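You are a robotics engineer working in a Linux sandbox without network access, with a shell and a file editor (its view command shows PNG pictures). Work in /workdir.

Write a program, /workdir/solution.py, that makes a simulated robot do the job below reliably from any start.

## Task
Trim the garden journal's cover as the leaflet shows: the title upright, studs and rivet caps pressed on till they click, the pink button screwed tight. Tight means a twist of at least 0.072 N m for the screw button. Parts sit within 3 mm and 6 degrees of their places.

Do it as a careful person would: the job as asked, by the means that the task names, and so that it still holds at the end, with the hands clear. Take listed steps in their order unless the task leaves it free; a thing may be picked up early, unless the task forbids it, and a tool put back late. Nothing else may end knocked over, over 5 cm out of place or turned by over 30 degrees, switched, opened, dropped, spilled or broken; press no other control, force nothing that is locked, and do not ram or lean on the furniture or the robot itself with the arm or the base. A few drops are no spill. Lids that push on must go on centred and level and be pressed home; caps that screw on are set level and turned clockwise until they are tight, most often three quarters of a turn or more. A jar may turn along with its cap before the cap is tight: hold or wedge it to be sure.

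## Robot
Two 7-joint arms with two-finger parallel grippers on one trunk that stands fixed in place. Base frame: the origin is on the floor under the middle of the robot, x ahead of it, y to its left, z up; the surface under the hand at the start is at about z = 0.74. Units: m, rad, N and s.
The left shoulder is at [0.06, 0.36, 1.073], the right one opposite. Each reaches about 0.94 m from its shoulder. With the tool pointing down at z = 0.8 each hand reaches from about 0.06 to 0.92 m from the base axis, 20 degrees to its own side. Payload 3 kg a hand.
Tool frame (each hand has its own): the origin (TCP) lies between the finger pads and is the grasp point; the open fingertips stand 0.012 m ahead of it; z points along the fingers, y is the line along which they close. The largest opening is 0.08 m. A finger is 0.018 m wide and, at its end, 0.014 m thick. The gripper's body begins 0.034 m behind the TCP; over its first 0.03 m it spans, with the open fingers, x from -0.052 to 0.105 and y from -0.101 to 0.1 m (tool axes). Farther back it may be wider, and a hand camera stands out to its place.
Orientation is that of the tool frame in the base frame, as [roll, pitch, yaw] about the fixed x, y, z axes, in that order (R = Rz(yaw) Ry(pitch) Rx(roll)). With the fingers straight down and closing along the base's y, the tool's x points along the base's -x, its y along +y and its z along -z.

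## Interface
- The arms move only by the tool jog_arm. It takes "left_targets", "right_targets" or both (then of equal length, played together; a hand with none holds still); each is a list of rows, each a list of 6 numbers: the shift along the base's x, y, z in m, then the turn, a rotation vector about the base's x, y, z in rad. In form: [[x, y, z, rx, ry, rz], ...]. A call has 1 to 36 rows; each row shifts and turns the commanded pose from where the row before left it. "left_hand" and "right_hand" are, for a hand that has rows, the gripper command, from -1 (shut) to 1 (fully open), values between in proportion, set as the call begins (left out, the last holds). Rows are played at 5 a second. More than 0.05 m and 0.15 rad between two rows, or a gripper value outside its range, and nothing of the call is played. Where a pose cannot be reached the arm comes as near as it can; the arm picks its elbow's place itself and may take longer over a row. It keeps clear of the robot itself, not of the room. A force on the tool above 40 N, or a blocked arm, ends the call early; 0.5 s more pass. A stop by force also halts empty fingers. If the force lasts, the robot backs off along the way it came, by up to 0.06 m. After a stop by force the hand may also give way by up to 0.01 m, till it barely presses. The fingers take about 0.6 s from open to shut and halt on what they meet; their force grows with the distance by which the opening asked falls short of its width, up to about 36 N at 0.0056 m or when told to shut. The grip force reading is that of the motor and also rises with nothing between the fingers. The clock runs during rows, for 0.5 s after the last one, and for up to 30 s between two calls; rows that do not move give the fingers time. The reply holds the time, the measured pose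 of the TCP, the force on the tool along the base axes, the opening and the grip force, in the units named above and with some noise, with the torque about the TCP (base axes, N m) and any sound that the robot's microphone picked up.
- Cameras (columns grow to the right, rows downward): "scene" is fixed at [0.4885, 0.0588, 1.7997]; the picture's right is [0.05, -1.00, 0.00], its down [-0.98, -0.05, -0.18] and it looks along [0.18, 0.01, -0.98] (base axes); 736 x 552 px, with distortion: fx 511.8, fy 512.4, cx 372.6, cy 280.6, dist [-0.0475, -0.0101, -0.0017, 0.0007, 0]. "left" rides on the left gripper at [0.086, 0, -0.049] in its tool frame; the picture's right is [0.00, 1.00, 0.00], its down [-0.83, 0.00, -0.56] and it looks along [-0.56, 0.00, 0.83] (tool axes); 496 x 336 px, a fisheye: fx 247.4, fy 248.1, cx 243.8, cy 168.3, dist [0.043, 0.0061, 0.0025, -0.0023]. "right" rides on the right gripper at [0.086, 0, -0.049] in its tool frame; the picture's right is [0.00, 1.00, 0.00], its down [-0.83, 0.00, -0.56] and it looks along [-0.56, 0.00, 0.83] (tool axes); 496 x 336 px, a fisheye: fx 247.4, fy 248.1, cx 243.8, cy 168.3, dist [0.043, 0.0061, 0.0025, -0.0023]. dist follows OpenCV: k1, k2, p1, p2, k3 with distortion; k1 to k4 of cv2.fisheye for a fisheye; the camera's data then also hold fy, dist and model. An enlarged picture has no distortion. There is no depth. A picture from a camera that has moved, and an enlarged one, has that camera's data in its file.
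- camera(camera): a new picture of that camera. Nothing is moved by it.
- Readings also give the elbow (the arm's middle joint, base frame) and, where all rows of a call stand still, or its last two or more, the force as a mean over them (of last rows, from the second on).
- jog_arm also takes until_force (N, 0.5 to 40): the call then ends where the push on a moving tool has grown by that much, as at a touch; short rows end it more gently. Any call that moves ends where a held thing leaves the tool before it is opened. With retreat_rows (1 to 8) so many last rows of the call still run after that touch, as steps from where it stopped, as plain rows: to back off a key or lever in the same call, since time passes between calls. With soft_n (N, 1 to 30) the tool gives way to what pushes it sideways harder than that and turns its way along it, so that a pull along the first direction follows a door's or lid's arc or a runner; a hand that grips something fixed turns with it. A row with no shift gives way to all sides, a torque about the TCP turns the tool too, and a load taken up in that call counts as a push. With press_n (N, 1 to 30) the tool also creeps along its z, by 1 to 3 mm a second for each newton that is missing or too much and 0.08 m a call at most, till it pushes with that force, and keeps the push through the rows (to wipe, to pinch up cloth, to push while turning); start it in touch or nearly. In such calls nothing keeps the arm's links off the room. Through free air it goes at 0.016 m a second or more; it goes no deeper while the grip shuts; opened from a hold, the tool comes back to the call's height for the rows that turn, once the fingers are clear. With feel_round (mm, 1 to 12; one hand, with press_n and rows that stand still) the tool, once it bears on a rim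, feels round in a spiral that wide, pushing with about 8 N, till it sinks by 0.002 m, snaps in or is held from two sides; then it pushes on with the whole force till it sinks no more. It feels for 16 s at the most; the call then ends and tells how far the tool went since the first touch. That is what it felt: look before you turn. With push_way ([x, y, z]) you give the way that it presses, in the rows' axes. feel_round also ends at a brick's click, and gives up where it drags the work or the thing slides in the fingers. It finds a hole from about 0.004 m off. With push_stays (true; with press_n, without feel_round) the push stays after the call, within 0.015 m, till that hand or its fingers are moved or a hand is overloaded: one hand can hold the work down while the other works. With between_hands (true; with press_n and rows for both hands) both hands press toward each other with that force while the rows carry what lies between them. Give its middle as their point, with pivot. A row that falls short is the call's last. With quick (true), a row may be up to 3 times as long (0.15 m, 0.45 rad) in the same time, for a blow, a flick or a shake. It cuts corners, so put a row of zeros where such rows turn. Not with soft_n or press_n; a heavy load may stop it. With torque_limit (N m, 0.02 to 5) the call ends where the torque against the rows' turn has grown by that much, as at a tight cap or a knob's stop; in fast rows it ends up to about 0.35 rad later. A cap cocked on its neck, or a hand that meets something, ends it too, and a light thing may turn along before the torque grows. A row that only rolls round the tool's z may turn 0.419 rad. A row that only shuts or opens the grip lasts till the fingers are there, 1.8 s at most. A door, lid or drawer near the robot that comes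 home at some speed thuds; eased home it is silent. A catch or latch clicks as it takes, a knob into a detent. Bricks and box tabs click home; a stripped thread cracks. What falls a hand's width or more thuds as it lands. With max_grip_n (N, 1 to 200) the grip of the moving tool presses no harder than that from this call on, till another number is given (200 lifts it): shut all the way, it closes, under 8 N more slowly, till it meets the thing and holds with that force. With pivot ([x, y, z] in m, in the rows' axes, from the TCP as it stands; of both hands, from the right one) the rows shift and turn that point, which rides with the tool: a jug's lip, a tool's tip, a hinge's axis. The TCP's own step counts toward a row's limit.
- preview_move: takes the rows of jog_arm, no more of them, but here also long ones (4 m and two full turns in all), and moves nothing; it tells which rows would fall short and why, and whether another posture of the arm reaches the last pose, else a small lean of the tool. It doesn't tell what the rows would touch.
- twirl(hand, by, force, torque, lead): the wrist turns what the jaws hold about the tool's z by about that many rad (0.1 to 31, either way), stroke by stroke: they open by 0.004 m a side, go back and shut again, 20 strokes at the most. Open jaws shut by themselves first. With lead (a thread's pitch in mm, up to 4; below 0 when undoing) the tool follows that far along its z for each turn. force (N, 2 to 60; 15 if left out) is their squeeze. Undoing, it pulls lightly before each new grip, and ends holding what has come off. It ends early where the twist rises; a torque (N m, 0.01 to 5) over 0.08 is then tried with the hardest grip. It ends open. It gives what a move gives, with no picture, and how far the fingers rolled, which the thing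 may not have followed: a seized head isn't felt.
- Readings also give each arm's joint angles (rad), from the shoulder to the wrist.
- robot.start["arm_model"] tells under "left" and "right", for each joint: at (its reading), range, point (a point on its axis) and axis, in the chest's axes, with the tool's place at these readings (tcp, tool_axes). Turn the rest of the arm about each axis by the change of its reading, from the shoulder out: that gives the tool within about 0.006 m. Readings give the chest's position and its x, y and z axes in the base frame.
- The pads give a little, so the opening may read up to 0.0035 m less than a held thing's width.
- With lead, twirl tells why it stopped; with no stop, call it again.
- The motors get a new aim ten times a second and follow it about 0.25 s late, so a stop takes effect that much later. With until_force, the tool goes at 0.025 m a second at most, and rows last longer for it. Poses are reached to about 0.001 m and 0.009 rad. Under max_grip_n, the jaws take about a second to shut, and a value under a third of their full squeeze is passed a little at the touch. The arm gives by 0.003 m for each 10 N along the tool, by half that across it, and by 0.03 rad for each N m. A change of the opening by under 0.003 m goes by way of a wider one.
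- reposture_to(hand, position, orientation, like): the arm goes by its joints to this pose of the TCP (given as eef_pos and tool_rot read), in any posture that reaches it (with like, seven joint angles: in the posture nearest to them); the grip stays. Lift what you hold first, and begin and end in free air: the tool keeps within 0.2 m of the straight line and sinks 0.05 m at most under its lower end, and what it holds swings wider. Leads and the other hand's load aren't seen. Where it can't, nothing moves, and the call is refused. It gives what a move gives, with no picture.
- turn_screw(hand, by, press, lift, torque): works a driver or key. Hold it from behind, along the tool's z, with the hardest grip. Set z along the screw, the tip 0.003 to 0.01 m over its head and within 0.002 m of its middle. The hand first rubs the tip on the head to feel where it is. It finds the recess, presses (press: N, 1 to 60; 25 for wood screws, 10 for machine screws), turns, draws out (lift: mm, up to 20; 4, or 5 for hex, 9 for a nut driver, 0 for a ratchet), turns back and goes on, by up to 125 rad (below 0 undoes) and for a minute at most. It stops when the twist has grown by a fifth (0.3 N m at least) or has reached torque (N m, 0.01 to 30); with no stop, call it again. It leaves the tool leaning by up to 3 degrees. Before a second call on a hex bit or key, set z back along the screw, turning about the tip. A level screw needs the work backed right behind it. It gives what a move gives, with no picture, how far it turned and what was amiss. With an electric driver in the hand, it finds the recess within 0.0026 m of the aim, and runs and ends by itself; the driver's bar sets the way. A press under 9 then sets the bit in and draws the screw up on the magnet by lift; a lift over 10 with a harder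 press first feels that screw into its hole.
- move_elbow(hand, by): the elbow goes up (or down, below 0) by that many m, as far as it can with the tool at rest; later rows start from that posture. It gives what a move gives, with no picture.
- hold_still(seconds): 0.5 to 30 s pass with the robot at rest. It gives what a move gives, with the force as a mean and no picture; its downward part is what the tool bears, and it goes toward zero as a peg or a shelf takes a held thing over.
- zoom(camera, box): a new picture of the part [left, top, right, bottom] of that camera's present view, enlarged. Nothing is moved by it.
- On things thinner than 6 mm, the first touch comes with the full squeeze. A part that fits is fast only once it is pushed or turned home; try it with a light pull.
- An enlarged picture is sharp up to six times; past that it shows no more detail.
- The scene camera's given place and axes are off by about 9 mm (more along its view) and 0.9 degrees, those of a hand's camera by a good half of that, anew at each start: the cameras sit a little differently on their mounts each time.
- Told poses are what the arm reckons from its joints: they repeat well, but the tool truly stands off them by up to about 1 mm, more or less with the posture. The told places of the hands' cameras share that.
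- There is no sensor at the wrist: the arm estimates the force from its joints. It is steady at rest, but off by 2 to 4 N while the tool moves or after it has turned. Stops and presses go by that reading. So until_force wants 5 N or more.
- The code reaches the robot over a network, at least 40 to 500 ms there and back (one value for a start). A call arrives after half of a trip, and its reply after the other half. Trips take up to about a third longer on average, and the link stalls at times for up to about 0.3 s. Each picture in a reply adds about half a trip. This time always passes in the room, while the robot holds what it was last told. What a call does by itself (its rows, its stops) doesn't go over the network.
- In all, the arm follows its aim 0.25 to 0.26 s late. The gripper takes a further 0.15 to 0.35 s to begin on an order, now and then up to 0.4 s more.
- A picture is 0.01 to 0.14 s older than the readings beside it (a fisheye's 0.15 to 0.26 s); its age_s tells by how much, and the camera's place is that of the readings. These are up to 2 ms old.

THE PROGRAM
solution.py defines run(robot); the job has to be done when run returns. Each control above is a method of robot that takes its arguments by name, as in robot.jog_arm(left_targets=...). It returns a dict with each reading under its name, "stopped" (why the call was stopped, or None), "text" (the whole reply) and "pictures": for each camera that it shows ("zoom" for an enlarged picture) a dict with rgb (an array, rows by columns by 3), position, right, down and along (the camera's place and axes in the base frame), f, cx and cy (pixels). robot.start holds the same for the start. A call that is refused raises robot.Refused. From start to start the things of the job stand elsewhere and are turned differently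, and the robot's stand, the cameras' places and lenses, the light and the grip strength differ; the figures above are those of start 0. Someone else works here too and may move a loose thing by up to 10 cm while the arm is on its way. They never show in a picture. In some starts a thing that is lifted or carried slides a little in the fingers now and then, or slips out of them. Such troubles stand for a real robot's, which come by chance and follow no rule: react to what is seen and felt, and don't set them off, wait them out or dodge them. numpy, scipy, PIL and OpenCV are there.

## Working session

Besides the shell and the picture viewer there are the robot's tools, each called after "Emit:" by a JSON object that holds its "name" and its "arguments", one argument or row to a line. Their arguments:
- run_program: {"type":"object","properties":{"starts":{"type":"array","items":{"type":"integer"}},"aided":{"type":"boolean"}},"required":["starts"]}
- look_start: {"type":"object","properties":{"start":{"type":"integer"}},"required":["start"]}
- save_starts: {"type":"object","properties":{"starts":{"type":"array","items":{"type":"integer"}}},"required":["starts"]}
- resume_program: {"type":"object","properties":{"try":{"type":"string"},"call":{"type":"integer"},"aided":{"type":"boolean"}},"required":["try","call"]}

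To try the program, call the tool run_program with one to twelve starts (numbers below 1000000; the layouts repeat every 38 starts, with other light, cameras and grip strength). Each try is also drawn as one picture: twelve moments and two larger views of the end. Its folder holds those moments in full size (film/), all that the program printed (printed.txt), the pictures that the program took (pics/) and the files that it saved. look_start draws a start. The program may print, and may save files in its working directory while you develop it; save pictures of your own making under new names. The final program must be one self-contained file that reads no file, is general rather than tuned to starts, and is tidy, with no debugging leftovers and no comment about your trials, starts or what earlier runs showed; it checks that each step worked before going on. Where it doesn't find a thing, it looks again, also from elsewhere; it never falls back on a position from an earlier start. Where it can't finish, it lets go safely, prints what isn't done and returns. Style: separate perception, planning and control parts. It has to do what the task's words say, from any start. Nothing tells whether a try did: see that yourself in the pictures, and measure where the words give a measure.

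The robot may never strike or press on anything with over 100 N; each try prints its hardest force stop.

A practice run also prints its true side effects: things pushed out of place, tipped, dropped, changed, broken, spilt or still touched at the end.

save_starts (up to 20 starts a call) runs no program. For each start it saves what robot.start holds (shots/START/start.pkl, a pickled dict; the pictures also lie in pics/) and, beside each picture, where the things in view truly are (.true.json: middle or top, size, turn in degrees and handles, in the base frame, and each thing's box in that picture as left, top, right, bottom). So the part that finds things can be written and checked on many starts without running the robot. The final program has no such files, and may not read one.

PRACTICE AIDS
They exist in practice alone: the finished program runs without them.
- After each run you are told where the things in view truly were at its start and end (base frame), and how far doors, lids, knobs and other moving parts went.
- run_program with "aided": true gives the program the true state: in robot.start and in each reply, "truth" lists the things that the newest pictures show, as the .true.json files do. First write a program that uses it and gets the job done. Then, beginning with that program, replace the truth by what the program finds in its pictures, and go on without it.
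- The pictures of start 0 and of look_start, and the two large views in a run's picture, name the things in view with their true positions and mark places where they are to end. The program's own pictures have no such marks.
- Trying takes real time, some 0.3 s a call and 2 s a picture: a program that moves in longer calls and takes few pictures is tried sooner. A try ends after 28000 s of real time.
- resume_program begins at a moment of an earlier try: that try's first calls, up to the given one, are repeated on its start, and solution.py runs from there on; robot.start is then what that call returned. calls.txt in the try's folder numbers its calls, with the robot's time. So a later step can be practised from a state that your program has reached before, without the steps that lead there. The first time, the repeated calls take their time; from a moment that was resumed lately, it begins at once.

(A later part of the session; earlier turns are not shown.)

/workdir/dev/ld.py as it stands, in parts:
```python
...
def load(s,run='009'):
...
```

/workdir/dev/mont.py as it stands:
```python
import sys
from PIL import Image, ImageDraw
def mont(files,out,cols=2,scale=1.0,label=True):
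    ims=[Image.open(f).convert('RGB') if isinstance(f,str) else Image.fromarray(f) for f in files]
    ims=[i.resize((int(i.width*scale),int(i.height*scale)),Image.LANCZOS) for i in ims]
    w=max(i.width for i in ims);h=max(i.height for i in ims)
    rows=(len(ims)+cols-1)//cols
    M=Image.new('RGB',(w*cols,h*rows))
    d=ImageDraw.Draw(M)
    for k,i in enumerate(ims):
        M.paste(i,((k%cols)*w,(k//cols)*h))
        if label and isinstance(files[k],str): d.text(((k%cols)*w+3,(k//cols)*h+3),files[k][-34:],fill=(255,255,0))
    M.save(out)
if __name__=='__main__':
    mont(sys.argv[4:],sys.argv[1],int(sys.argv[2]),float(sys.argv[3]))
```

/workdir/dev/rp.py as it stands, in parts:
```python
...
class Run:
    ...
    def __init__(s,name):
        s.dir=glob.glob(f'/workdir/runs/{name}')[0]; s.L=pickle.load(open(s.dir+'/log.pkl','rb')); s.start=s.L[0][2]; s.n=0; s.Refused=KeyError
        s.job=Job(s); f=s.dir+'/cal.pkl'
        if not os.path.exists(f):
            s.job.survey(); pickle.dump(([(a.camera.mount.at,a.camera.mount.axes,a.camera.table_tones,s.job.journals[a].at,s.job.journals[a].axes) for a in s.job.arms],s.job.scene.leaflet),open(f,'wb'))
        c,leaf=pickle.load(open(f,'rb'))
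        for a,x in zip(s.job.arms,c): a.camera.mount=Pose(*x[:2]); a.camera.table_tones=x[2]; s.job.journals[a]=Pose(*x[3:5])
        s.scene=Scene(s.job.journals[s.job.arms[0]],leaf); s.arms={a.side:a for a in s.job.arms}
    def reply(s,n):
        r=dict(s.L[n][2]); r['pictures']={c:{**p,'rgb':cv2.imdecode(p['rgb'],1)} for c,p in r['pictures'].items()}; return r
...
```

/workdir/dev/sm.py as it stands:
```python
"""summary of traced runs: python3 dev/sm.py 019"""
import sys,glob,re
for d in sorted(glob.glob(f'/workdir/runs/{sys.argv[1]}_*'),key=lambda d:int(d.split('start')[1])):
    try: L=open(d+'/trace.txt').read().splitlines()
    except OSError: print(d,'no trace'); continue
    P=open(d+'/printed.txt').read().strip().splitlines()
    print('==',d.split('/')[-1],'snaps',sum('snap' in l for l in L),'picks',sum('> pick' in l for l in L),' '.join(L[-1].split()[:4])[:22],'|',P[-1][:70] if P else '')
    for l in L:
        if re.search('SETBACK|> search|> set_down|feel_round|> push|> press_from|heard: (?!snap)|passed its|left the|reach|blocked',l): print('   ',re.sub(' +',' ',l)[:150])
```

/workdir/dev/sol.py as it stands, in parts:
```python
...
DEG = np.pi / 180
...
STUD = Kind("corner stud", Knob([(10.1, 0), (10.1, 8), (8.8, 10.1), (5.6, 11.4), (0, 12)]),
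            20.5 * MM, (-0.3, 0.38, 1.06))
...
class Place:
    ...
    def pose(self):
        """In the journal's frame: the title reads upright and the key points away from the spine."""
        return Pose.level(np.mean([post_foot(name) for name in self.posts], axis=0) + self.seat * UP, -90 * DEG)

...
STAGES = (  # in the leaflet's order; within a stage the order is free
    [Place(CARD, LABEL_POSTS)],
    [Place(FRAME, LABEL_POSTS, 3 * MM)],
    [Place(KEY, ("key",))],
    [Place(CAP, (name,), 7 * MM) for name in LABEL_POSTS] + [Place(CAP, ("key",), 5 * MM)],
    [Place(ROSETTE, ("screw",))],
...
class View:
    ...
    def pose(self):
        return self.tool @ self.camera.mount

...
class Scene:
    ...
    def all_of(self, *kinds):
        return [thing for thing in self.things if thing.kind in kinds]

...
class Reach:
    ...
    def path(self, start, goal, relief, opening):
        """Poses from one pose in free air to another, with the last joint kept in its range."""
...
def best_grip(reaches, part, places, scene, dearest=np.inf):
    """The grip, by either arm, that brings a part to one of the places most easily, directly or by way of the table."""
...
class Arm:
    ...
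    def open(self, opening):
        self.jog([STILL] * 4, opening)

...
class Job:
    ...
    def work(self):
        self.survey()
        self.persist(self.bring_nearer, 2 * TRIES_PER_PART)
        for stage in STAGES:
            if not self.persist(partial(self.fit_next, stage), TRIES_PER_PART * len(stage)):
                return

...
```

Emit:
{"name": "run_program", "arguments": {
  "starts": [3,11,12,15,13,14],
  "aided": true
}}

```text
start 3: the program ran to its end; ended at 233 s after 99 calls; force stops 0; side effects: none; picture: runs/020_start3/film.png
truly, at the start (base frame, m): title card middle [0.855, 0.315, 0.758], turned -86.0 degrees; label frame middle [0.79, 0.311, 0.759], turned -86.0 degrees; lace rosette middle [0.716, 0.341, 0.759], turned -86.0 degrees; copper bezel middle [0.721, 0.258, 0.76], turned -86.0 degrees; key charm middle [0.755, -0.185, 0.759], turned -91.0 degrees; corner stud middle [0.507, -0.101, 0.746], turned -120.0 degrees; corner stud middle [0.852, -0.3, 0.746], turned -59.0 degrees; corner stud middle [0.539, 0.053, 0.746], turned 44.0 degrees; corner stud middle [0.773, -0.1, 0.746], turned 78.0 degrees; rivet cap middle [0.869, -0.068, 0.745], turned -56.0 degrees; rivet cap middle [0.686, -0.105, 0.745], turned 19.0 degrees; rivet cap middle [0.814, -0.116, 0.745], turned -165.0 degrees; screw button middle [0.884, 0.044, 0.748], turned -69.0 degrees; garden journal middle [0.74, 0.1, 0.774], turned -90.0 degrees; charm rest middle [0.755, -0.184, 0.751], turned -91.0 degrees; peg board middle [0.783, 0.31, 0.751], turned -86.0 degrees
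truly, at the end (base frame, m): title card middle [0.855, 0.315, 0.758], turned -86.0 degrees; label frame middle [0.79, 0.311, 0.759], turned -86.0 degrees; lace rosette middle [0.716, 0.341, 0.759], turned -86.0 degrees; copper bezel middle [0.721, 0.258, 0.76], turned -86.0 degrees; key charm middle [0.755, -0.185, 0.759], turned -91.0 degrees; corner stud middle [0.507, -0.101, 0.746], turned -120.0 degrees; corner stud middle [0.852, -0.3, 0.746], turned -59.0 degrees; corner stud middle [0.539, 0.053, 0.746], turned 44.0 degrees; corner stud middle [0.773, -0.1, 0.746], turned 78.0 degrees; rivet cap middle [0.6, -0.06, 0.745], turned -5.0 degrees; rivet cap middle [0.686, -0.105, 0.745], turned 19.0 degrees; rivet cap middle [0.814, -0.116, 0.745], turned -165.0 degrees; screw button middle [0.884, 0.044, 0.748], turned -69.0 degrees; garden journal middle [0.74, 0.1, 0.774], turned -90.0 degrees; leaflet middle [1.022, 0.142, 0.873], turned -89.0 degrees; charm rest middle [0.755, -0.184, 0.751], turned -91.0 degrees
Setback: stopped in row 9 (right hand): the held thing left the tool; the commanded pose is now the measured one.
Setback: the screw button is not where it was seen.
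Setback: the screw button is not where it was seen.
Setback: the screw button is not where it was seen.
Setback: the screw button is not where it was seen.
Setback: the screw button is not where it was seen.

start 11: the program ran to its end; ended at 902 s after 364 calls; force stops 0; side effects: none; picture: runs/020_start11/film.png
truly, at the start (base frame, m): title card middle [0.67, 0.28, 0.758], turned -56.0 degrees; label frame middle [0.617, 0.243, 0.759], turned -56.0 degrees; lace rosette middle [0.537, 0.232, 0.759], turned -56.0 degrees; copper bezel middle [0.584, 0.163, 0.76], turned -56.0 degrees; key charm middle [0.748, -0.256, 0.759], turned -119.0 degrees; corner stud middle [0.585, -0.32, 0.746], turned -116.0 degrees; corner stud middle [0.607, -0.185, 0.746], turned -25.0 degrees; corner stud middle [0.689, -0.162, 0.746], turned 76.0 degrees; corner stud middle [0.628, -0.12, 0.746], turned 71.0 degrees; rivet cap middle [0.831, 0.044, 0.745], turned 29.0 degrees; rivet cap middle [0.78, -0.118, 0.745], turned 174.0 degrees; rivet cap middle [0.637, -0.346, 0.745], turned -140.0 degrees; screw button middle [0.846, -0.361, 0.748], turned -16.0 degrees; charm rest middle [0.749, -0.255, 0.751], turned -119.0 degrees; garden journal middle [0.69, 0.0, 0.774], turned -90.0 degrees; peg board middle [0.61, 0.239, 0.751], turned -56.0 degrees
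truly, at the end (base frame, m): title card middle [0.739, -0.004, 0.783], turned -90.0 degrees; label frame middle [0.739, -0.004, 0.787], turned -90.0 degrees; lace rosette middle [0.681, -0.003, 0.784], turned -111.0 degrees; copper bezel middle [0.68, -0.003, 0.789], turned 159.0 degrees; key charm middle [0.627, -0.005, 0.784], turned -90.0 degrees; corner stud middle [0.607, -0.057, 0.788], turned -97.0 degrees; corner stud middle [0.775, -0.057, 0.788], turned 25.0 degrees; corner stud middle [0.607, 0.051, 0.788], turned 96.0 degrees; corner stud middle [0.775, 0.051, 0.788], turned 60.0 degrees; rivet cap middle [0.74, 0.032, 0.795], turned -21.0 degrees; rivet cap middle [0.628, 0.021, 0.792], turned -167.0 degrees; rivet cap middle [0.74, -0.038, 0.795], turned -122.0 degrees; screw button middle [0.681, -0.003, 0.801], turned 124.0 degrees
The cover is trimmed.

start 12: the program ran to its end; ended at 931 s after 354 calls; force stops 0; side effects: none; picture: runs/020_start12/film.png
truly, at the start (base frame, m): title card middle [0.662, 0.298, 0.758], turned -53.0 degrees; label frame middle [0.61, 0.259, 0.759], turned -53.0 degrees; lace rosette middle [0.531, 0.243, 0.759], turned -53.0 degrees; copper bezel middle [0.582, 0.177, 0.76], turned -53.0 degrees; key charm middle [0.738, -0.268, 0.759], turned -114.0 degrees; corner stud middle [0.667, -0.174, 0.746], turned -97.0 degrees; corner stud middle [0.597, -0.322, 0.746], turned 130.0 degrees; corner stud middle [0.653, -0.427, 0.746], turned -125.0 degrees; corner stud middle [0.832, -0.074, 0.746], turned 150.0 degrees; rivet cap middle [0.577, -0.241, 0.745], turned 63.0 degrees; rivet cap middle [0.5, -0.113, 0.745], turned 128.0 degrees; rivet cap middle [0.723, -0.17,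 0.745], turned -86.0 degrees; screw button middle [0.484, -0.034, 0.748], turned -171.0 degrees; peg board middle [0.604, 0.254, 0.751], turned -53.0 degrees; charm rest middle [0.738, -0.267, 0.751], turned -114.0 degrees; garden journal middle [0.69, 0.0, 0.774], turned -90.0 degrees
truly, at the end (base frame, m): title card middle [0.739, -0.003, 0.783], turned -90.0 degrees; label frame middle [0.739, -0.004, 0.787], turned -90.0 degrees; lace rosette middle [0.681, -0.003, 0.784], turned -59.0 degrees; copper bezel middle [0.68, -0.004, 0.789], turned 21.0 degrees; key charm middle [0.627, -0.005, 0.784], turned -90.0 degrees; corner stud middle [0.606, 0.05, 0.788], turned -78.0 degrees; corner stud middle [0.775, -0.057, 0.788], turned 178.0 degrees; corner stud middle [0.607, -0.058, 0.788], turned -95.0 degrees; corner stud middle [0.832, -0.074, 0.746], turned 150.0 degrees; rivet cap middle [0.74, -0.038, 0.795], turned 74.0 degrees; rivet cap middle [0.739, 0.032, 0.795], turned 148.0 degrees; rivet cap middle [0.627, 0.02, 0.792], turned -67.0 degrees; screw button middle [0.681, -0.003, 0.8], turned 168.0 degrees; garden journal middle [0.691, 0.001, 0.774], turned -90.0 degrees; peg board middle [0.604, 0.254, 0.751], turned -53.0 degrees; charm rest middle [0.738, -0.267, 0.751], turned -114.0 degrees
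Setback: no hand can grip the corner stud.
Setback: no hand can grip the corner stud.
Setback: no hand can grip the corner stud.
Setback: no hand can grip the corner stud.
Setback: no hand can grip the corner stud.
Setback: no hand can grip the corner stud.

start 15: the program ran to its end; ended at 1202 s after 412 calls; force stops 0; side effects: none; picture: runs/020_start15/film.png
truly, at the start (base frame, m): title card middle [0.811, 0.348, 0.758], turned -76.0 degrees; label frame middle [0.748, 0.332, 0.759], turned -76.0 degrees; lace rosette middle [0.669, 0.348, 0.759], turned -76.0 degrees; copper bezel middle [0.69, 0.268, 0.76], turned -76.0 degrees; key charm middle [0.788, -0.146, 0.759], turned -116.0 degrees; corner stud middle [0.886, -0.043, 0.746], turned 37.0 degrees; corner stud middle [0.858, -0.171, 0.746], turned -37.0 degrees; corner stud middle [0.633, -0.316, 0.746], turned 51.0 degrees; corner stud middle [0.61, -0.047, 0.746], turned 167.0 degrees; rivet cap middle [0.561, -0.03, 0.745], turned -42.0 degrees; rivet cap middle [0.843, -0.014, 0.745], turned 123.0 degrees; rivet cap middle [0.681, -0.302, 0.745], turned 34.0 degrees; screw button middle [0.692, -0.027, 0.748], turned -120.0 degrees; charm rest middle [0.788, -0.145, 0.751], turned -116.0 degrees; garden journal middle [0.74, 0.1, 0.774], turned -90.0 degrees; peg board middle [0.74, 0.33, 0.751], turned -76.0 degrees
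truly, at the end (base frame, m): title card middle [0.789, 0.096, 0.783], turned -90.0 degrees; label frame middle [0.79, 0.096, 0.787], turned -90.0 degrees; lace rosette middle [0.73, 0.097, 0.784], turned 159.0 degrees; copper bezel middle [0.731, 0.096, 0.789], turned -75.0 degrees; key charm middle [0.677, 0.094, 0.784], turned -90.0 degrees; corner stud middle [0.825, 0.043, 0.788], turned -44.0 degrees; corner stud middle [0.657, 0.151, 0.788], turned 23.0 degrees; corner stud middle [0.657, 0.043, 0.788], turned 80.0 degrees; corner stud middle [0.825, 0.151, 0.788], turned -122.0 degrees; rivet cap middle [0.79, 0.062, 0.795], turned -24.0 degrees; rivet cap middle [0.79, 0.132, 0.795], turned 163.0 degrees; rivet cap middle [0.678, 0.121, 0.792], turned 54.0 degrees; screw button middle [0.731, 0.097, 0.8], turned -122.0 degrees
Setback: the part did not come up with the fingers.
Setback: the button does not come tight.
The cover is trimmed.

start 13: the program ran to its end; ended at 929 s after 381 calls; force stops 1, the hardest at 40 N; side effects: none; picture: runs/020_start13/film.png
truly, at the start (base frame, m): title card middle [0.729, 0.445, 0.758], turned -83.0 degrees; label frame middle [0.664, 0.438, 0.759], turned -83.0 degrees; lace rosette middle [0.589, 0.464, 0.759], turned -83.0 degrees; copper bezel middle [0.598, 0.381, 0.76], turned -83.0 degrees; key charm middle [0.704, -0.126, 0.759], turned -70.0 degrees; corner stud middle [0.689, -0.213, 0.746], turned 111.0 degrees; corner stud middle [0.437, 0.054, 0.746], turned -46.0 degrees; corner stud middle [0.463, 0.21, 0.746], turned 5.0 degrees; corner stud middle [0.584, 0.002, 0.746], turned -151.0 degrees; rivet cap middle [0.546, -0.258, 0.745], turned -45.0 degrees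; rivet cap middle [0.694, 0.007, 0.745], turned 40.0 degrees; rivet cap middle [0.883, -0.086, 0.745], turned -179.0 degrees; screw button middle [0.761, -0.041, 0.748], turned 136.0 degrees; peg board middle [0.657, 0.437, 0.751], turned -83.0 degrees; charm rest middle [0.704, -0.125, 0.751], turned -70.0 degrees; garden journal middle [0.69, 0.15, 0.774], turned -90.0 degrees
truly, at the end (base frame, m): title card middle [0.74, 0.146, 0.783], turned -90.0 degrees; label frame middle [0.739, 0.145, 0.787], turned -90.0 degrees; lace rosette middle [0.681, 0.146, 0.784], turned -90.0 degrees; copper bezel middle [0.681, 0.146, 0.789], turned 180.0 degrees; key charm middle [0.627, 0.145, 0.784], turned -90.0 degrees; corner stud middle [0.606, 0.092, 0.788], turned 133.0 degrees; corner stud middle [0.774, 0.092, 0.788], turned -35.0 degrees; corner stud middle [0.775, 0.2, 0.788], turned -26.0 degrees; corner stud middle [0.607, 0.2, 0.788], turned -130.0 degrees; rivet cap middle [0.628, 0.17, 0.792], turned -37.0 degrees; rivet cap middle [0.739, 0.111, 0.795], turned 39.0 degrees; rivet cap middle [0.74, 0.181, 0.795], turned 100.0 degrees; screw button middle [0.68, 0.146, 0.8], turned 103.0 degrees; peg board middle [0.657, 0.437, 0.751], turned -83.0 degrees
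Setback: the part did not come up with the fingers.
Setback: the rivet cap is not where it was seen.
The cover is trimmed.

start 14: the program ran to its end; ended at 900 s after 345 calls; force stops 0; side effects: none; picture: runs/020_start14/film.png
truly, at the start (base frame, m): title card middle [0.76, 0.363, 0.758], turned -87.0 degrees; label frame middle [0.695, 0.36, 0.759], turned -87.0 degrees; lace rosette middle [0.621, 0.392, 0.759], turned -87.0 degrees; copper bezel middle [0.625, 0.309, 0.76], turned -87.0 degrees; key charm middle [0.693, -0.019, 0.759], turned -67.0 degrees; corner stud middle [0.481, 0.143, 0.746], turned -163.0 degrees; corner stud middle [0.508, 0.04, 0.746], turned -130.0 degrees; corner stud middle [0.606, -0.032, 0.746], turned 86.0 degrees; corner stud middle [0.634, -0.179, 0.746], turned -28.0 degrees; rivet cap middle [0.55, 0.057, 0.745], turned 83.0 degrees; rivet cap middle [0.587, -0.267, 0.745], turned 28.0 degrees; rivet cap middle [0.738, -0.128, 0.745], turned 16.0 degrees; screw button middle [0.571, -0.084, 0.748], turned -139.0 degrees; peg board middle [0.687, 0.36, 0.751], turned -87.0 degrees; charm rest middle [0.693, -0.019, 0.751], turned -67.0 degrees; garden journal middle [0.69, 0.15, 0.774], turned -90.0 degrees
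truly, at the end (base frame, m): title card middle [0.74, 0.146, 0.783], turned -90.0 degrees; label frame middle [0.739, 0.146, 0.787], turned -90.0 degrees; lace rosette middle [0.681, 0.147, 0.784], turned -90.0 degrees; copper bezel middle [0.681, 0.147, 0.789], turned -96.0 degrees; key charm middle [0.628, 0.145, 0.784], turned -90.0 degrees; corner stud middle [0.775, 0.2, 0.788], turned -104.0 degrees; corner stud middle [0.775, 0.092, 0.788], turned -109.0 degrees; corner stud middle [0.607, 0.2, 0.788], turned 108.0 degrees; corner stud middle [0.607, 0.092, 0.788], turned -8.0 degrees; rivet cap middle [0.74, 0.181, 0.795], turned 133.0 degrees; rivet cap middle [0.628, 0.17, 0.792], turned 78.0 degrees; rivet cap middle [0.74, 0.111, 0.795], turned -4.0 degrees; screw button middle [0.681, 0.146, 0.8], turned -124.0 degrees; peg board middle [0.687, 0.36, 0.751], turned -87.0 degrees
The cover is trimmed.
```

```bash
cd /workdir; python3 dev/sm.py 020; cat runs/020_start3/trace.txt | cut -c1-220 | tail -70
```

```text
== 020_start3 snaps 0 picks 2 99 232 cpu 80.43916326 | Setback: the screw button is not where it was seen.
     46 126 > set_down []
     47 129 ! heard: thud
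     47 129 ! stopped in row 9 (right hand): the held thing left the tool; the commanded pose is now the measured one
     47 129 SETBACK stopped in row 9 (right hand): the held thing left the tool; the commanded pose is now the measured one
     60 160 > set_down []
     69 186 SETBACK the screw button is not where it was seen
     75 195 SETBACK the screw button is not where it was seen
     81 204 SETBACK the screw button is not where it was seen
     87 213 SETBACK the screw button is not where it was seen
     93 223 SETBACK the screw button is not where it was seen
     99 232 SETBACK the screw button is not where it was seen
== 020_start11 snaps 7 picks 14 364 902 cpu 138.980754 | The cover is trimmed.
     45 134 > set_down []
== 020_start12 snaps 6 picks 12 354 930 cpu 147.883112 | Setback: no hand can grip the corner stud.
    336 858 SETBACK no hand can grip the corner stud
    339 869 SETBACK no hand can grip the corner stud
    342 880 SETBACK no hand can grip the corner stud
    345 892 SETBACK no hand can grip the corner stud
    348 905 SETBACK no hand can grip the corner stud
    351 918 SETBACK no hand can grip the corner stud
    354 930 SETBACK no hand can grip the corner stud
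== 020_start13 snaps 7 picks 15 381 929 cpu 97.4222785 | The cover is trimmed.
     42 121 ! stopped in row 8 (right hand): the force on the tool passed its limit at 40 N (the readings are from after the stop); the commande
     45 126 > set_down []
    133 294 SETBACK the part did not come up with the fingers
    143 311 SETBACK the rivet cap is not where it was seen
== 020_start14 snaps 7 picks 13 345 900 cpu 86.5333736 | The cover is trimmed.
== 020_start15 snaps 7 picks 17 412 1202 cpu 132.43385 | The cover is trimmed.
     45 120 > set_down []
     60 159 > set_down []
     75 200 > set_down []
    248 520 SETBACK the part did not come up with the fingers
    307 941 SETBACK the button does not come tight
  0     0 > use [right]
  0     0 > use [left]
  7    12   find_journal   -> P[725.7  90.5 782. ] y0.1 t0.0  
 17    33   calibrate   -> P[730.   96.  782.9] y0.1 t0.0  
 17    33 > use [right]
 34    69   calibrate   -> P[730.1  96.3 782.6] y0.0 t0.0  
 34    69 things <board P[781.9 309.7 740.6] y3.7 t0.0 s0.67> <rest P[ 754.1 -184.5  740.6] y89.1 t0.0 s0.55> <card P[854.3 314.4 757.6] y93.6 t0.0 s0.73> <frame P[789.6 309.8 757.6] y93.8 t0.0 s0.48> <charm P[ 755.  -15
 34    69 > use [right]
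 34    69 > examine [<cap P[868.2 -66.8 740.6] y0.1 t0.0 s0.63> 3.666]
 39   107   measure   -> <cap P[868.2 -68.  740.5] y-0.0 t2.5 s1.00>  ERR [-0.7  0.2  1. ] yaw -0.0 tilt 2/0
 39   107 > use [right]
 39   107 > pick [<grip c5.9 P[868.  -67.9 757.4] y20.0 t157.5 o26>]
 44   122   feel_to [right 0.7544 0.005]  -> 0.0006404 @[867.7 -67.9 755. ] F[-0.9, 0.0, 3.4] 
 46   126   feel_to [right 0.769 0.004]  -> 0.0008 @[868.3 -67.2 768.2] F[0.7, 0.2, -0.9] 
 46   126 > set_down []
 47   129       ! heard: thud
 47   129       ! stopped in row 9 (right hand): the held thing left the tool; the commanded pose is now the measured one
 47   129 SETBACK stopped in row 9 (right hand): the held thing left the tool; the commanded pose is now the measured one
 49   131   feel_to [right 0.8386 0.005]  -> 0.000563 @[784.3 -65.7 838. ] F[-0.1, 0.0, 0.0] 
 50   131 > use [right]
 50   131 > examine [<cap P[851.3 -65.  740.6] y0.1 t0.0 s0.65> 0.35]
 55   146   measure   -> <cap P[850.9 -65.5 740.3] y-0.1 t2.2 s0.96>  ERR [ 0.1 -0.5  0.8] yaw 0.0 tilt 2/0
 55   146 > use [right]
 55   146 > pick [<grip c4.8 P[848.6 -66.4 754.7] y-160.0 t165.0 o26>]
 58   156   feel_to [right 0.7547 0.005]  -> 0.0005477 @[848.5 -66.2 754.2] F[1.5, -0.5, -0.4] 
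 60   160   feel_to [right 0.7684 0.004]  -> 0 @[848.5 -66.2 768.4] F[-1.0, -0.6, -1.1] 
 60   160 > set_down []
 63   167   feel_to [right 0.7552 0.005]  -> 0.0003835 @[599.3 -62.8 754.8] F[0.4, -1.2, 0.5] 
 65   171 > use [left]
 66   179 > examine [<button P[883.4  43.4 740.6] y-0.0 t0.0 s0.70> -0.3669]
 69   186 SETBACK the screw button is not where it was seen
 71   189   feel_to [left 0.8389 0.005]  -> 0.0003492 @[855.9  47.1 839.2] F[-0.6, 0.2, -1.4] 
 72   189 > use [left]
 72   189 > examine [<button P[883.2  44.5 740.9] y-0.0 t0.0 s0.64> -0.3658]
 75   195 SETBACK the screw button is not where it was seen
 77   198   feel_to [left 0.8392 0.005]  -> 0.0001 @[856.6  48.1 839.1] F[0.1, -0.2, 0.2] 
 78   198 > use [left]
 78   198 > examine [<button P[883.5  44.5 740.9] y0.1 t0.0 s0.60> -0.3657]
 81   204 SETBACK the screw button is not where it was seen
 83   207   feel_to [left 0.8389 0.005]  -> 0 @[856.5  48.1 838.9] F[0.4, 0.0, 0.1] 
 84   207 > use [left]
 84   207 > examine [<button P[883.5  44.5 740.9] y0.0 t0.0 s0.64> -0.3657]
 87   213 SETBACK the screw button is not where it was seen
 89   217   feel_to [left 0.8389 0.005]  -> 0 @[856.5  48.  838.9] F[-0.2, 0.1, -0.1] 
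 90   217 > use [left]
 90   217 > examine [<button P[883.5  44.5 740.9] y0.1 t0.0 s0.65> -0.3657]
 93   223 SETBACK the screw button is not where it was seen
 95   226   feel_to [left 0.8389 0.005]  -> 0 @[856.5  48.  838.9] F[-0.1, 0.0, -0.2] 
 96   226 > use [left]
 96   226 > examine [<button P[883.5  44.5 740.9] y0.0 t0.0 s0.63> -0.3657]
 99   232 SETBACK the screw button is not where it was seen
 99   232 cpu 80.439163269
```

```bash
cd /workdir; grep things runs/020_start12/trace.txt | tr '<' '\n' | cut -c1-80; awk '$1>=325 && $1<=340' runs/020_start12/trace.txt | cut -c1-200; echo; awk '($1>=35 && $1<=50)||($1>=118 && $1<=160)' runs/020_start13/trace.txt | cut -c1-200
```

```text
 34    74 things 
board P[603.  254.7 740.5] y37.3 t0.0 s0.68> 
rest P[ 738.4 -265.9  740.5] y66.8 t0.0 s0.57> 
card P[661.5 298.6 757.5] y127.3 t0.0 s0.76> 
frame P[609.1 257.7 757.5] y127.0 t0.0 s0.62> 
charm P[ 747.4 -244.6  757.5] y-114.0 t0.0 s0.66> 
rosette P[531.7 243.4 757.5] y7.4 t0.0 s0.56> 
bezel P[581.5 176.3 757.5] y-0.0 t0.0 s0.76> 
cap P[ 499.8 -113.3  740.5] y-0.0 t0.0 s0.57> 
cap P[ 722.  -169.2  740.5] y0.1 t0.0 s0.65> 
cap P[ 576.3 -240.4  740.5] y0.0 t0.0 s0.66> 
stud P[ 596.6 -322.1  740.5] y-0.1 t0.0 s0.67> 
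stud P[ 666.1 -173.7  740.5] y0.1 t0.0 s0.67> 
stud P[831.9 -72.8 740.5] y-0.2 t0.0 s0.71> 
stud P[ 652.6 -427.6  740.5] y0.0 t0.0 s0.72> 
button P[483.8 -34.4 740.5] y0.1 t0.0 s0.74>
325   838   feel_to [right 0.7536 0.005]  -> 0.0002418 @[ 665.5 -172.9  753.8] F[-0.3, 0.4, -0.8] 
327   842   feel_to [right 0.7678 0.004]  -> 0.0005 @[ 665.7 -173.1  767.3] F[1.3, 0.8, -1.0] 
327   842 > line_up [corner stud (foot, spine side) <grip c0.2 P[605.7  50.1 797.2] y-100.1 t179.7 o30>]
329   845   journal P[680.1  -4.  782.6] y-0.1 t0.0 1
331   848   measure_in_hand   -> P[ 0.2  0.1 13.9] y-120.5 t178.5  ERR [-0.  -0.7 -0.2] yaw -0.0 tilt 1/0
333   851   feel_to [right 0.7965]  -> 0.0004201 @[605.9  50.9 796.9] F[-0.5, 1.2, 0.3] 
334   854       ! heard: snap
334   854   press [right 20]  -> None @[606.2  50.7 795.7] F[-6.9, -5.6, 19.0] 
336   858 SETBACK no hand can grip the corner stud
338   869   feel_to [right 0.8386 0.005]  -> 0.0005145 @[606.1  50.8 838.1] F[1.2, 0.3, -3.8] 
339   869 SETBACK no hand can grip the corner stud

 39   107   measure   -> <cap P[882.3 -85.3 739.5] y-0.2 t0.9 s0.90>  ERR [-0.6  0.6  0. ] yaw 0.0 tilt 1/0
 39   107 > use [right]
 39   107 > pick [<grip c6.3 P[880.7 -85.7 754.9] y10.0 t150.0 o26>]
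 42   121       ! stopped in row 8 (right hand): the force on the tool passed its limit at 40 N (the readings are from after the stop); the commande
 43   122   feel_to [right 0.7549 0.005]  -> 0.0001038 @[881.1 -86.3 755. ] F[-0.2, 0.0, 0.4] 
 45   126   feel_to [right 0.769 0.004]  -> 0.0001 @[880.8 -86.8 768.9] F[-0.5, 1.1, -1.6] 
 45   126 > set_down []
 48   135   feel_to [right 0.7556 0.005]  -> 0.0002112 @[580.1 -98.5 755.4] F[-0.8, 0.5, 2.1] 
 50   140 > use [left]
122   269   measure   -> <charm P[626.1 171.  781.3] y-90.1 t1.3 s0.67>  ERR [-0.9  0.6 -0.5] yaw -0.1 tilt 1/0
122   269 > use [right]
122   269 > examine [<cap P[ 545.9 -257.3  740. ] y-0.0 t0.0 s0.69> 1.047]
127   278   measure   -> <cap P[ 545.3 -257.9  739.2] y0.1 t6.0 s0.96>  ERR [-0.7  0.7 -0.3] yaw 0.0 tilt 6/0
127   278 > use [right]
127   278 > pick [<grip c0.6 P[ 545.3 -257.3  753.5] y-120.0 t180.0 o26>]
130   288   feel_to [right 0.7535 0.005]  -> 0.0007998 @[ 545.2 -256.9  754.3] F[-1.1, 0.8, -1.3] 
133   294 SETBACK the part did not come up with the fingers
135   297   feel_to [right 0.8381 0.005]  -> 0.0002482 @[ 545.3 -257.5  837.9] F[0.1, -0.4, 0.0] 
136   297 > use [right]
136   297 > examine [<cap P[ 545.3 -257.3  739.2] y0.0 t0.0 s0.96> 1.047]
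141   305   measure   -> None  
143   311   measure   -> None  
143   311 SETBACK the rivet cap is not where it was seen
145   315   feel_to [right 0.8383 0.005]  -> 0.0001 @[ 535.4 -256.2  838.2] F[-0.1, -0.1, -0.3] 
146   315 > use [right]
146   315 > examine [<cap P[ 629.9 -254.4  740.1] y0.0 t0.0 s0.64> 1.047]
151   324   measure   -> <cap P[ 631.3 -254.1  739.2] y-1.1 t6.1 s0.95>  ERR [-0.6  0.5 -0.4] yaw -0.0 tilt 6/0
151   324 > use [right]
151   324 > pick [<grip c0.6 P[ 631.6 -252.6  753.7] y-103.9 t173.9 o26>]
154   333   feel_to [right 0.7537 0.005]  -> 0.0002118 @[ 631.4 -253.1  753.5] F[0.7, -0.2, 0.5] 
156   337   feel_to [right 0.7675 0.004]  -> 0.0001 @[ 631.4 -252.5  767.4] F[-0.9, -1.7, -2.3] 
156   337 > line_up [rivet cap (key) <grip c0.6 P[626.4 169.8 801.5] y-100.2 t179.9 o22>]
158   341   journal P[679.4 146.2 782.1] y0.0 t0.0 4
160   343   measure_in_hand   -> P[-0.5 -0.  15. ] y179.7 t179.7  ERR [-0.1  0.5 -0.9] yaw 0.0 tilt 0/6
```

```bash
cd /workdir; awk '($1>=35 && $1<=80)||($1>=236 && $1<=335)' runs/020_start15/trace.txt | cut -c1-190
```

```text
 39   104   measure   -> <cap P[843.1 -13.7 739.3] y-0.6 t3.1 s0.90>  ERR [ 0.3  0.5 -0.2] yaw -0.0 tilt 3/0
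 39   104 > use [right]
 39   104 > pick [<grip c8.1 P[837.7 -18.2 754.5] y-140.0 t160.0 o26>]
 42   116       ! stopped in row 8 (right hand): the force on the tool changed by as much as was asked; the commanded pose now lies on the row's lin
 43   117       ! stopped in row 2 (right hand): the force on the tool changed by as much as was asked; the commanded pose now lies on the row's lin
 43   117   feel_to [right 0.7515 0.005]  -> 0.003652 @[838.2 -18.6 755.2] F[-4.1, -1.8, 2.9] 
 45   120   feel_to [right 0.7692 0.004]  -> 0.0008 @[838.  -18.6 768.4] F[-0.1, 0.9, -0.8] 
 45   120 > set_down []
 48   127   feel_to [right 0.7568 0.005]  -> 0.0004596 @[ 656.4 -145.7  756.3] F[0.3, -1.2, -0.7] 
 50   132 > use [right]
 50   132 > examine [<stud P[884.9 -44.3 740.9] y0.0 t0.0 s0.64> 3.84]
 55   145   measure   -> <stud P[886.2 -43.6 740.1] y2.3 t2.3 s0.80>  ERR [ 0.1 -0.4  0. ] yaw -0.0 tilt 2/0
 55   145 > use [right]
 55   145 > pick [<grip c8.0 P[883.3 -45.7 755.5] y40.0 t140.0 o34>]
 58   155   feel_to [right 0.7555 0.005]  -> 0.0004731 @[883.2 -45.8 756. ] F[0.3, 1.7, -0.1] 
 60   159   feel_to [right 0.77 0.004]  -> 0.0002 @[883.5 -45.5 770.2] F[0.6, 0.8, -1.1] 
 60   159 > set_down []
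 63   169   feel_to [right 0.7568 0.005]  -> 0.0005611 @[460.4   2.8 757.4] F[0.6, -0.7, -0.7] 
 65   173 > use [right]
 65   173 > examine [<stud P[ 857.2 -171.7  740.2] y0.0 t5.5 s0.73> 2.788]
 70   183   measure   -> <stud P[ 858.3 -171.7  740.2] y-0.6 t0.8 s0.78>  ERR [ 0.4 -0.7  0.2] yaw -0.0 tilt 1/0
 70   183 > use [right]
 70   183 > pick [<grip c3.1 P[ 856.7 -172.3  755.9] y-160.0 t170.0 o34>]
 73   196   feel_to [right 0.7559 0.005]  -> 0.0004331 @[ 857.3 -173.   756.3] F[1.0, -1.4, 1.0] 
 75   200   feel_to [right 0.7705 0.004]  -> 0.0005 @[ 857.4 -172.2  770. ] F[-0.4, 1.9, -0.8] 
 75   200 > set_down []
 78   207   feel_to [right 0.7572 0.005]  -> 0.0002307 @[ 559.  -141.1  757. ] F[-0.5, -0.1, -0.7] 
 80   211 > use [left]
236   497   measure   -> <rosette P[732.1  96.5 782.4] y-89.7 t0.3 s0.94>  ERR [1.1 0.5 0.4] yaw 0.3 tilt 0/0
236   497 > use [left]
236   497 > examine [<bezel P[689.7 268.5 757.9] y0.1 t0.0 s0.84> -0.8711]
241   505   measure   -> <bezel P[690.2 268.2 757.7] y1.8 t0.7 s0.94>  ERR [0.2 0.2 0.6] yaw -0.0 tilt 1/0
241   505 > use [left]
241   505 > pick [<grip c0.9 P[690.3 268.1 766.1] y124.9 t179.3 o48>]
244   512   feel_to [left 0.7661 0.005]  -> 0.001083 @[690.8 268.9 767.2] F[-0.4, 1.8, 1.9] 
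246   516   feel_to [left 0.7809 0.004]  -> 0 @[691.4 268.5 780.9] F[1.0, -1.3, -2.2] 
248   520 SETBACK the part did not come up with the fingers
250   523   feel_to [left 0.8385 0.005]  -> 0.0002805 @[690.5 268.2 838.2] F[0.3, 0.0, 0.3] 
251   523 > use [left]
251   523 > examine [<bezel P[690.2 268.2 757.7] y-45.1 t0.7 s0.94> -0.9622]
256   530   measure   -> <bezel P[690.5 268.5 757.7] y-0.2 t1.3 s0.91>  ERR [0.5 0.4 0.7] yaw 0.0 tilt 1/0
256   530 > use [left]
256   530 > pick [<grip c0.9 P[690.6 268.3 766.2] y121.9 t178.7 o48>]
259   538   feel_to [left 0.7662 0.005]  -> 0.0006351 @[690.6 268.8 766.8] F[-0.7, 1.3, -0.4] 
261   542   feel_to [left 0.7808 0.004]  -> 0.0005 @[691.  268.7 780.3] F[1.5, -1.8, 1.1] 
261   542 > line_up [copper bezel (screw) <grip c0.7 P[731.3  96.7 799.2] y110.2 t179.8 o44>]
263   544   journal P[731.6  96.3 782.5] y0.2 t0.0 2
266   547   measure_in_hand   -> P[-0.6  0.   9.3] y167.8 t179.2  ERR [0.5 0.1 0.1] yaw 0.0 tilt 1/1
268   549   measure_in_hand   -> P[-0.5 -0.   9.2] y167.6 t179.2  ERR [0.5 0.2 0.5] yaw -0.0 tilt 0/1
269   551   feel_to [left 0.7993]  -> 0.000399 @[731.6  96.4 799.7] F[-0.4, 0.1, -0.6] 
275   560   measure   -> <bezel P[731.7  95.9 786.6] y-88.3 t0.9 s0.86>  ERR [0.7 0.9 0.6] yaw 0.0 tilt 1/0
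275   560 > use [left]
275   560 > examine [<button P[692.5 -26.1 740.4] y0.1 t0.0 s0.70> -1.395]
280   566   measure   -> <button P[693.1 -26.9 740.3] y0.3 t0.4 s0.99>  ERR [1.1 0.1 0.3] yaw -0.0 tilt 0/0
280   566 > use [left]
280   566 > pick [<grip c0.1 P[693.1 -26.9 754.6] y100.0 t180.0 o38>]
283   575   feel_to [left 0.7546 0.005]  -> 0.0002811 @[692.9 -26.4 754.9] F[0.3, -1.6, 0.7] 
285   579   feel_to [left 0.7689 0.004]  -> 0.0004 @[692.7 -26.8 768.5] F[-1.3, -1.5, -0.2] 
285   579 > line_up [screw button (screw) <grip c0.0 P[731.5  96.7 807.1] y110.1 t179.5 o34>]
287   581   journal P[731.3  96.4 782.6] y0.3 t0.0 3
289   583   measure_in_hand   -> P[-0.3  0.1 14.4] y99.3 t177.1  ERR [0.7 0.7 0.2] yaw -0.0 tilt 3/0
292   585   measure_in_hand   -> P[-0.3  0.  14.4] y99.1 t177.1  ERR [ 0.5  0.5 -0.3] yaw 0.0 tilt 0/2
293   588   feel_to [left 0.807]  -> 0.004145 @[731.3  96.7 811.1] F[-0.9, 0.5, 5.1] 
295   591 > screw_tight [screw button (screw) False]
299   598   feel_to [left 0.8076]  -> 6.894e-05 @[732.   96.5 807.5] F[1.8, 0.2, 0.6] 
300   650       ! fingers rolled: 12.566
300   650   twirl [left 12.57 0.11]  -> False @[730.9  96.6 805.4] F[1.6, 1.7, 1.0] 
301   702       ! fingers rolled: 12.566
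301   702   twirl [left 12.57 0.11]  -> False @[730.2  96.8 804.5] F[1.2, -0.1, 1.3] 
302   774       ! fingers rolled: 12.566
302   774   twirl [left 12.57 0.11]  -> False @[729.3  97.5 802.9] F[0.0, 0.5, 1.6] 
303   829       ! fingers rolled: 12.566
303   829   twirl [left 12.57 0.11]  -> False @[729.5  97.8 802.1] F[1.5, -0.2, -0.3] 
304   884       ! fingers rolled: 12.566
304   884   twirl [left 12.57 0.11]  -> False @[728.9  97.2 802.6] F[1.2, 0.7, 0.2] 
305   938       ! fingers rolled: 12.566
305   938   twirl [left 12.57 0.11]  -> False @[729.   95.7 803. ] F[1.8, 2.1, -0.2] 
307   941 SETBACK the button does not come tight
309   944   feel_to [left 0.8386 0.005]  -> 0.0001689 @[728.6  96.2 838.4] F[-0.2, 0.1, 0.1] 
310   944 > use [left]
310   944 > examine [<button P[731.3  96.4 792.6] y-89.7 t0.0 s1.00> -1.217]
315   951   measure   -> <button P[729.7  96.3 793.3] y0.4 t0.9 s0.98>  ERR [0.7 0.2 0.3] yaw -0.0 tilt 1/0
315   951 > use [left]
315   951 > screw_tight [screw button (screw) False]
320   962   feel_to [left 0.8076]  -> 0.0001311 @[731.8  95.5 807.7] F[0.4, 0.9, 1.0] 
321  1000       ! fingers rolled: 8.238
321  1000       ! stopped: the twist at the wrist rose to the torque asked for
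321  1000   twirl [left 12.57 0.11]  -> True @[731.   97.3 806.7] F[-0.8, 0.2, 0.2] 
322  1012       ! fingers rolled: 0.017
322  1012       ! stopped: the twist at the wrist rose to the torque asked for
322  1012   twirl [left 1 0.11]  -> True @[730.9  97.4 806.7] F[-0.4, -0.9, 0.6] 
328  1020   measure   -> <button P[730.5  97.1 792.6] y-1.2 t0.7 s0.99>  ERR [0.4 1.1 0.6] yaw -0.0 tilt 1/0
328  1020 > use [right]
329  1027 > examine [<stud P[ 634.9 -315.6  740.5] y0.0 t0.0 s0.46> 0.8735]
334  1035   measure   -> <stud P[ 633.1 -315.8  740.2] y-2.1 t2.4 s0.88>  ERR [ 0.1 -0.1  0.2] yaw -0.0 tilt 2/0
334  1035 > use [right]
334  1035 > pick [<grip c0.1 P[ 633.1 -316.1  754.5] y-130.0 t180.0 o34>]
```

```bash
cd /workdir; cat dev/ld.py; cat > dev/replay.py <<'E'
"""replay a traced run through the current code up to call n: R=replay('020_start12',336); R.job"""
from rp import *
class Done(BaseException): pass
class Rep(Run):
    def __init__(s,name,upto):
        s.dir=glob.glob(f'/workdir/runs/{name}')[0]; s.L=pickle.load(open(s.dir+'/log.pkl','rb')); s.start=s.L[0][2]; s.n=0; s.Refused=KeyError; s.upto=upto
        s.job=Job(s); s.arms={a.side:a for a in s.job.arms}
        try: s.job.work()
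        except Done: pass
        s.scene=s.job.scene
    def __getattr__(s,name):
        def call(**k):
            if s.n>=s.upto: raise Done
            s.n+=1; assert s.L[s.n][0]==name,(s.n,name); return s.reply(s.n)
        return call
E
cat > /tmp/a.py <<'E'
import sys; sys.path.insert(0,'/workdir/dev')
from replay import *
R=Rep('020_start12',336); sc=R.scene
for t in sc.things: print(t.kind.name,t.pose.at*1e3,t.pose.tilt/DEG,t.score)
pl=[p for p in STAGES[-1] if p not in sc.fitted]; print([p.name for p in pl])
for t in sc.all_of(STUD):
    for P in ([],pl):
        g=best_grip(R.job.reaches,t,P,sc); print(g and (g.cost,g.tool.at,g.tool.tilt/DEG,g.tool.yaw/DEG))
E
time python3 /tmp/a.py; grep -h "fingers rolled" runs/0{19,20}_*/trace.txt | awk '{print $NF}' | tr '\n' ' '
```

```text
import sys,pickle,time
sys.path.insert(0,'/workdir/dev')
from sol import *
import sol
from mont import mont
np.set_printoptions(precision=2,suppress=True,linewidth=190)
STARTS=(1,3,6,11,13,15,17,18)
def load(s,run='009'):
    st=pickle.load(open(f'/workdir/shots/{s}/start.pkl','rb')); L=pickle.load(open(f'/workdir/runs/{run}_start{s}/log.pkl','rb'))
    cams={k:Camera(st['pictures'][k],Pose(np.array(st[k+'_eef_pos']),Rotation.from_euler('xyz',st[k+'_tool_rot']).as_matrix())) for k in('left','right')}
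    V=[]
    for l in L:
        v=View(l['pic'],cams[l['side']],Pose(l['pos'],l['R']),l['open']); v.l=l; v.side=l['side']; v.tag=l['tag']; V.append(v)
    for k in cams: cams[k].table_tones=np.median(np.concatenate([v.tones[v.clear>0] for v in V if v.tag=='S' and v.side==k]),axis=0)
    T={(t['name'],*t['centre']):t for l in L for t in l['truth']}
    return cams,V,list(T.values())
K={k.name:k for k in (CARD,FRAME,KEY,ROSETTE,BEZEL,CAP,STUD,BUTTON)}
def tpose(t):
    p=Pose.level([*t['centre'][:2],t['foot_top_z'][0]],t['yaw']*DEG)
    return p@Pose.level([-25.4*MM,0,0]) if 'key' in t['name'] else p
def draw(v,items,im=None,col=(0,255,0)):
    im=v.rgb.copy() if im is None else im
    for shape,pose in items:
        for u in v.project(world_edges(v,shape,pose)[0]): cv2.circle(im,tuple((np.clip(u,-999,999)*16).astype(int).tolist()),10,col,-1,16,4)
    return im
Setback: no hand can grip the corner stud.
peg board [602.97 254.71 740.5 ] 1.7075472925031877e-06 0.6822347044944763
charm rest [ 738.36 -265.93  740.5 ] 1.2074182697257333e-06 0.5720643895012991
corner stud [835.46 -70.65 736.82] 5.005253334579146 0.5655587315559387
['corner stud (head, spine side)']
None
None
12.566 12.566 11.764 0.017 12.566 12.566 12.566 0.035 0.035 12.566 12.566 11.921 0.035 12.566 12.566 11.764 0.035 12.566 12.566 11.938 0.035 12.566 12.566 12.566 0.035 0.017 12.566 9.25 1.292 0.297 12.566 12.566 12.566 0.035 0.035 12.566 12.566 11.938 0.035 12.566 12.566 11.746 0.035 12.566 12.566 12.566 12.566 12.566 12.566 8.238 0.017 
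real	1m28.643s
user	1m26.365s
sys	0m0.875s
```

```bash
cd /workdir; cat > /tmp/b.py <<'E'
import pickle,numpy as np
L=pickle.load(open('runs/020_start13/log.pkl','rb'))
for n in (41,42,43): print(n,{k:(v if 'targets' not in k else np.round(v,4).tolist()[:3]+[len(v)]) for k,v in L[n][1].items()}); print('\n'.join(l for l in L[n][2]['text'].split('\n') if not l.startswith(('left','chest'))))
L=pickle.load(open('runs/020_start15/log.pkl','rb'))
for n in range(299,307): r=L[n][2]; print(n,r['left_eef_pos'],r['left_tool_rot'],r['left_opening'],r['left_torque'],r['left_joint angles'])
print(L[302][2]['text'])
E
python3 /tmp/b.py
```

```text
41 {'right_targets': [[0.0, 0.0, -0.0145, 0.0004, -0.0003, 0.0011], [0.0, 0.0, -0.0145, 0.0004, -0.0003, 0.0011], [0.0, 0.0, -0.0145, 0.0004, -0.0003, 0.0011], 6]}
clock: 119.1
right_eef_pos: [0.8807, -0.0857, 0.7804]
right_tool_rot: [3.138, -0.527, 0.18]
right_ft_force: [-6.5, -3.7, -4.9]
right_mean force: [-6.01, -3.64, -4.73]
right_torque: [0.78, -0.15, 0.3]
right_opening: 0.0261
right_grip_force: 0.2
right_joint angles: [0.157, 1.349, 0.321, 0.846, -0.661, 0.497, -2.66]
right_elbow: [0.3771, -0.284, 1.0661]
right joints allow a turn about the tool's z of: [5.236, -1.047]
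42 {'until_force': 7.0, 'right_targets': [[0.0, 0.0, -0.0043, 0.0, 0.0, 0.0], [0.0, 0.0, -0.0043, 0.0, 0.0, 0.0], [0.0, 0.0, -0.0043, 0.0, 0.0, 0.0], 8]}
clock: 121.3
right_eef_pos: [0.8811, -0.0863, 0.755]
right_tool_rot: [3.138, -0.527, 0.18]
right_ft_force: [-0.1, -0.5, 2.4]
right_mean force: [-3.27, -1.99, 6.83]
right_torque: [0.01, -0.13, 0.09]
right_opening: 0.0261
right_grip_force: 0.1
right_joint angles: [0.173, 1.435, 0.319, 0.75, -0.651, 0.501, -2.684]
right_elbow: [0.3741, -0.279, 1.0381]
right joints allow a turn about the tool's z of: [5.236, -1.047]
stops so far: 1, the hardest at 40 N
stopped in row 8 (right hand): the force on the tool passed its limit at 40 N (the readings are from after the stop); the commanded pose is now the measured one
43 {'until_force': 7.0, 'right_targets': [[0.0, 0.0, -0.0, 0.0, 0.0, 0.0], [0.0, 0.0, 0.0, 0.0, 0.0, 0.0], [0.0, 0.0, 0.0, 0.0, 0.0, 0.0], 3]}
clock: 122.5
right_eef_pos: [0.8811, -0.0863, 0.755]
right_tool_rot: [3.138, -0.527, 0.18]
right_ft_force: [-0.2, 0.0, 0.4]
right_mean force: [-0.1, 0.07, 0.36]
right_torque: [0.02, 0.02, -0.05]
right_opening: 0.0261
right_grip_force: 0.1
right_joint angles: [0.173, 1.435, 0.319, 0.75, -0.651, 0.499, -2.684]
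right_elbow: [0.3741, -0.279, 1.0381]
right joints allow a turn about the tool's z of: [5.236, -1.047]
stops so far: 1, the hardest at 40 N
299 [0.732, 0.0965, 0.8075] [3.135, 0.002, 1.922] 0.036 [-0.04, 0.03, -0.22] [0.094, 0.911, 0.36, 1.436, -0.38, 0.857, -0.646]
300 [0.7309, 0.0966, 0.8054] [3.136, 0.003, 1.904] 0.0375 [-0.32, 0.07, -0.27] [0.192, 0.887, 0.23, 1.449, -0.243, 0.827, -0.735]
301 [0.7302, 0.0968, 0.8045] [-3.138, 0.0, -0.686] 0.0372 [-0.18, 0.11, -0.17] [-0.101, 1.005, 0.632, 1.417, -0.672, 0.937, -3.115]
302 [0.7293, 0.0975, 0.8029] [-3.14, -0.007, 1.073] 0.0563 [0.07, 0.08, -0.23] [0.093, 0.915, 0.36, 1.442, -0.387, 0.857, -1.487]
303 [0.7295, 0.0978, 0.8021] [3.14, -0.026, 1.07] 0.0503 [-0.01, 0.28, -0.19] [0.12, 0.906, 0.326, 1.449, -0.379, 0.843, -1.489]
304 [0.7289, 0.0972, 0.8026] [-3.14, -0.037, 1.056] 0.0503 [-0.25, 0.17, -0.05] [0.131, 0.902, 0.318, 1.449, -0.382, 0.846, -1.496]
305 [0.729, 0.0957, 0.803] [-3.142, -0.038, 1.047] 0.0503 [-0.26, 0.22, -0.15] [0.131, 0.904, 0.321, 1.447, -0.387, 0.848, -1.499]
306 [0.729, 0.0957, 0.803] [-3.142, -0.038, 1.047] 0.0362 [-0.24, 0.19, -0.13] [0.131, 0.904, 0.321, 1.447, -0.387, 0.848, -1.499]
clock: 774.0
left_eef_pos: [0.7293, 0.0975, 0.8029]
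left_tool_rot: [-3.14, -0.007, 1.073]
left_ft_force: [0.0, 0.5, 1.6]
left_mean force: [-0.08, 0.49, 1.69]
left_torque: [0.07, 0.08, -0.23]
left_opening: 0.0563
left_grip_force: 0.0
left_joint angles: [0.093, 0.915, 0.36, 1.442, -0.387, 0.857, -1.487]
left_elbow: [0.3541, 0.3028, 1.204]
right_eef_pos: [0.3793, -0.5295, 1.0228]
right_tool_rot: [-3.141, 0.002, 3.141]
right_ft_force: [-0.7, -4.8, -2.2]
right_mean force: [-0.68, -4.9, -2.14]
right_torque: [0.44, -0.34, -0.4]
right_opening: 0.0222
right_grip_force: 0.1
right_joint angles: [-0.229, -0.539, -0.26, 2.717, -0.162, 0.955, -0.358]
right_elbow: [-0.0359, -0.3588, 1.3847]
chest position: [0.0001, -0.0, 1.073]
chest axes: [[1.0, 0.0, 0.0], [0.0, 1.0, 0.0], [0.0, 0.0, 1.0]]
fingers rolled: 12.566
strokes: 4
```

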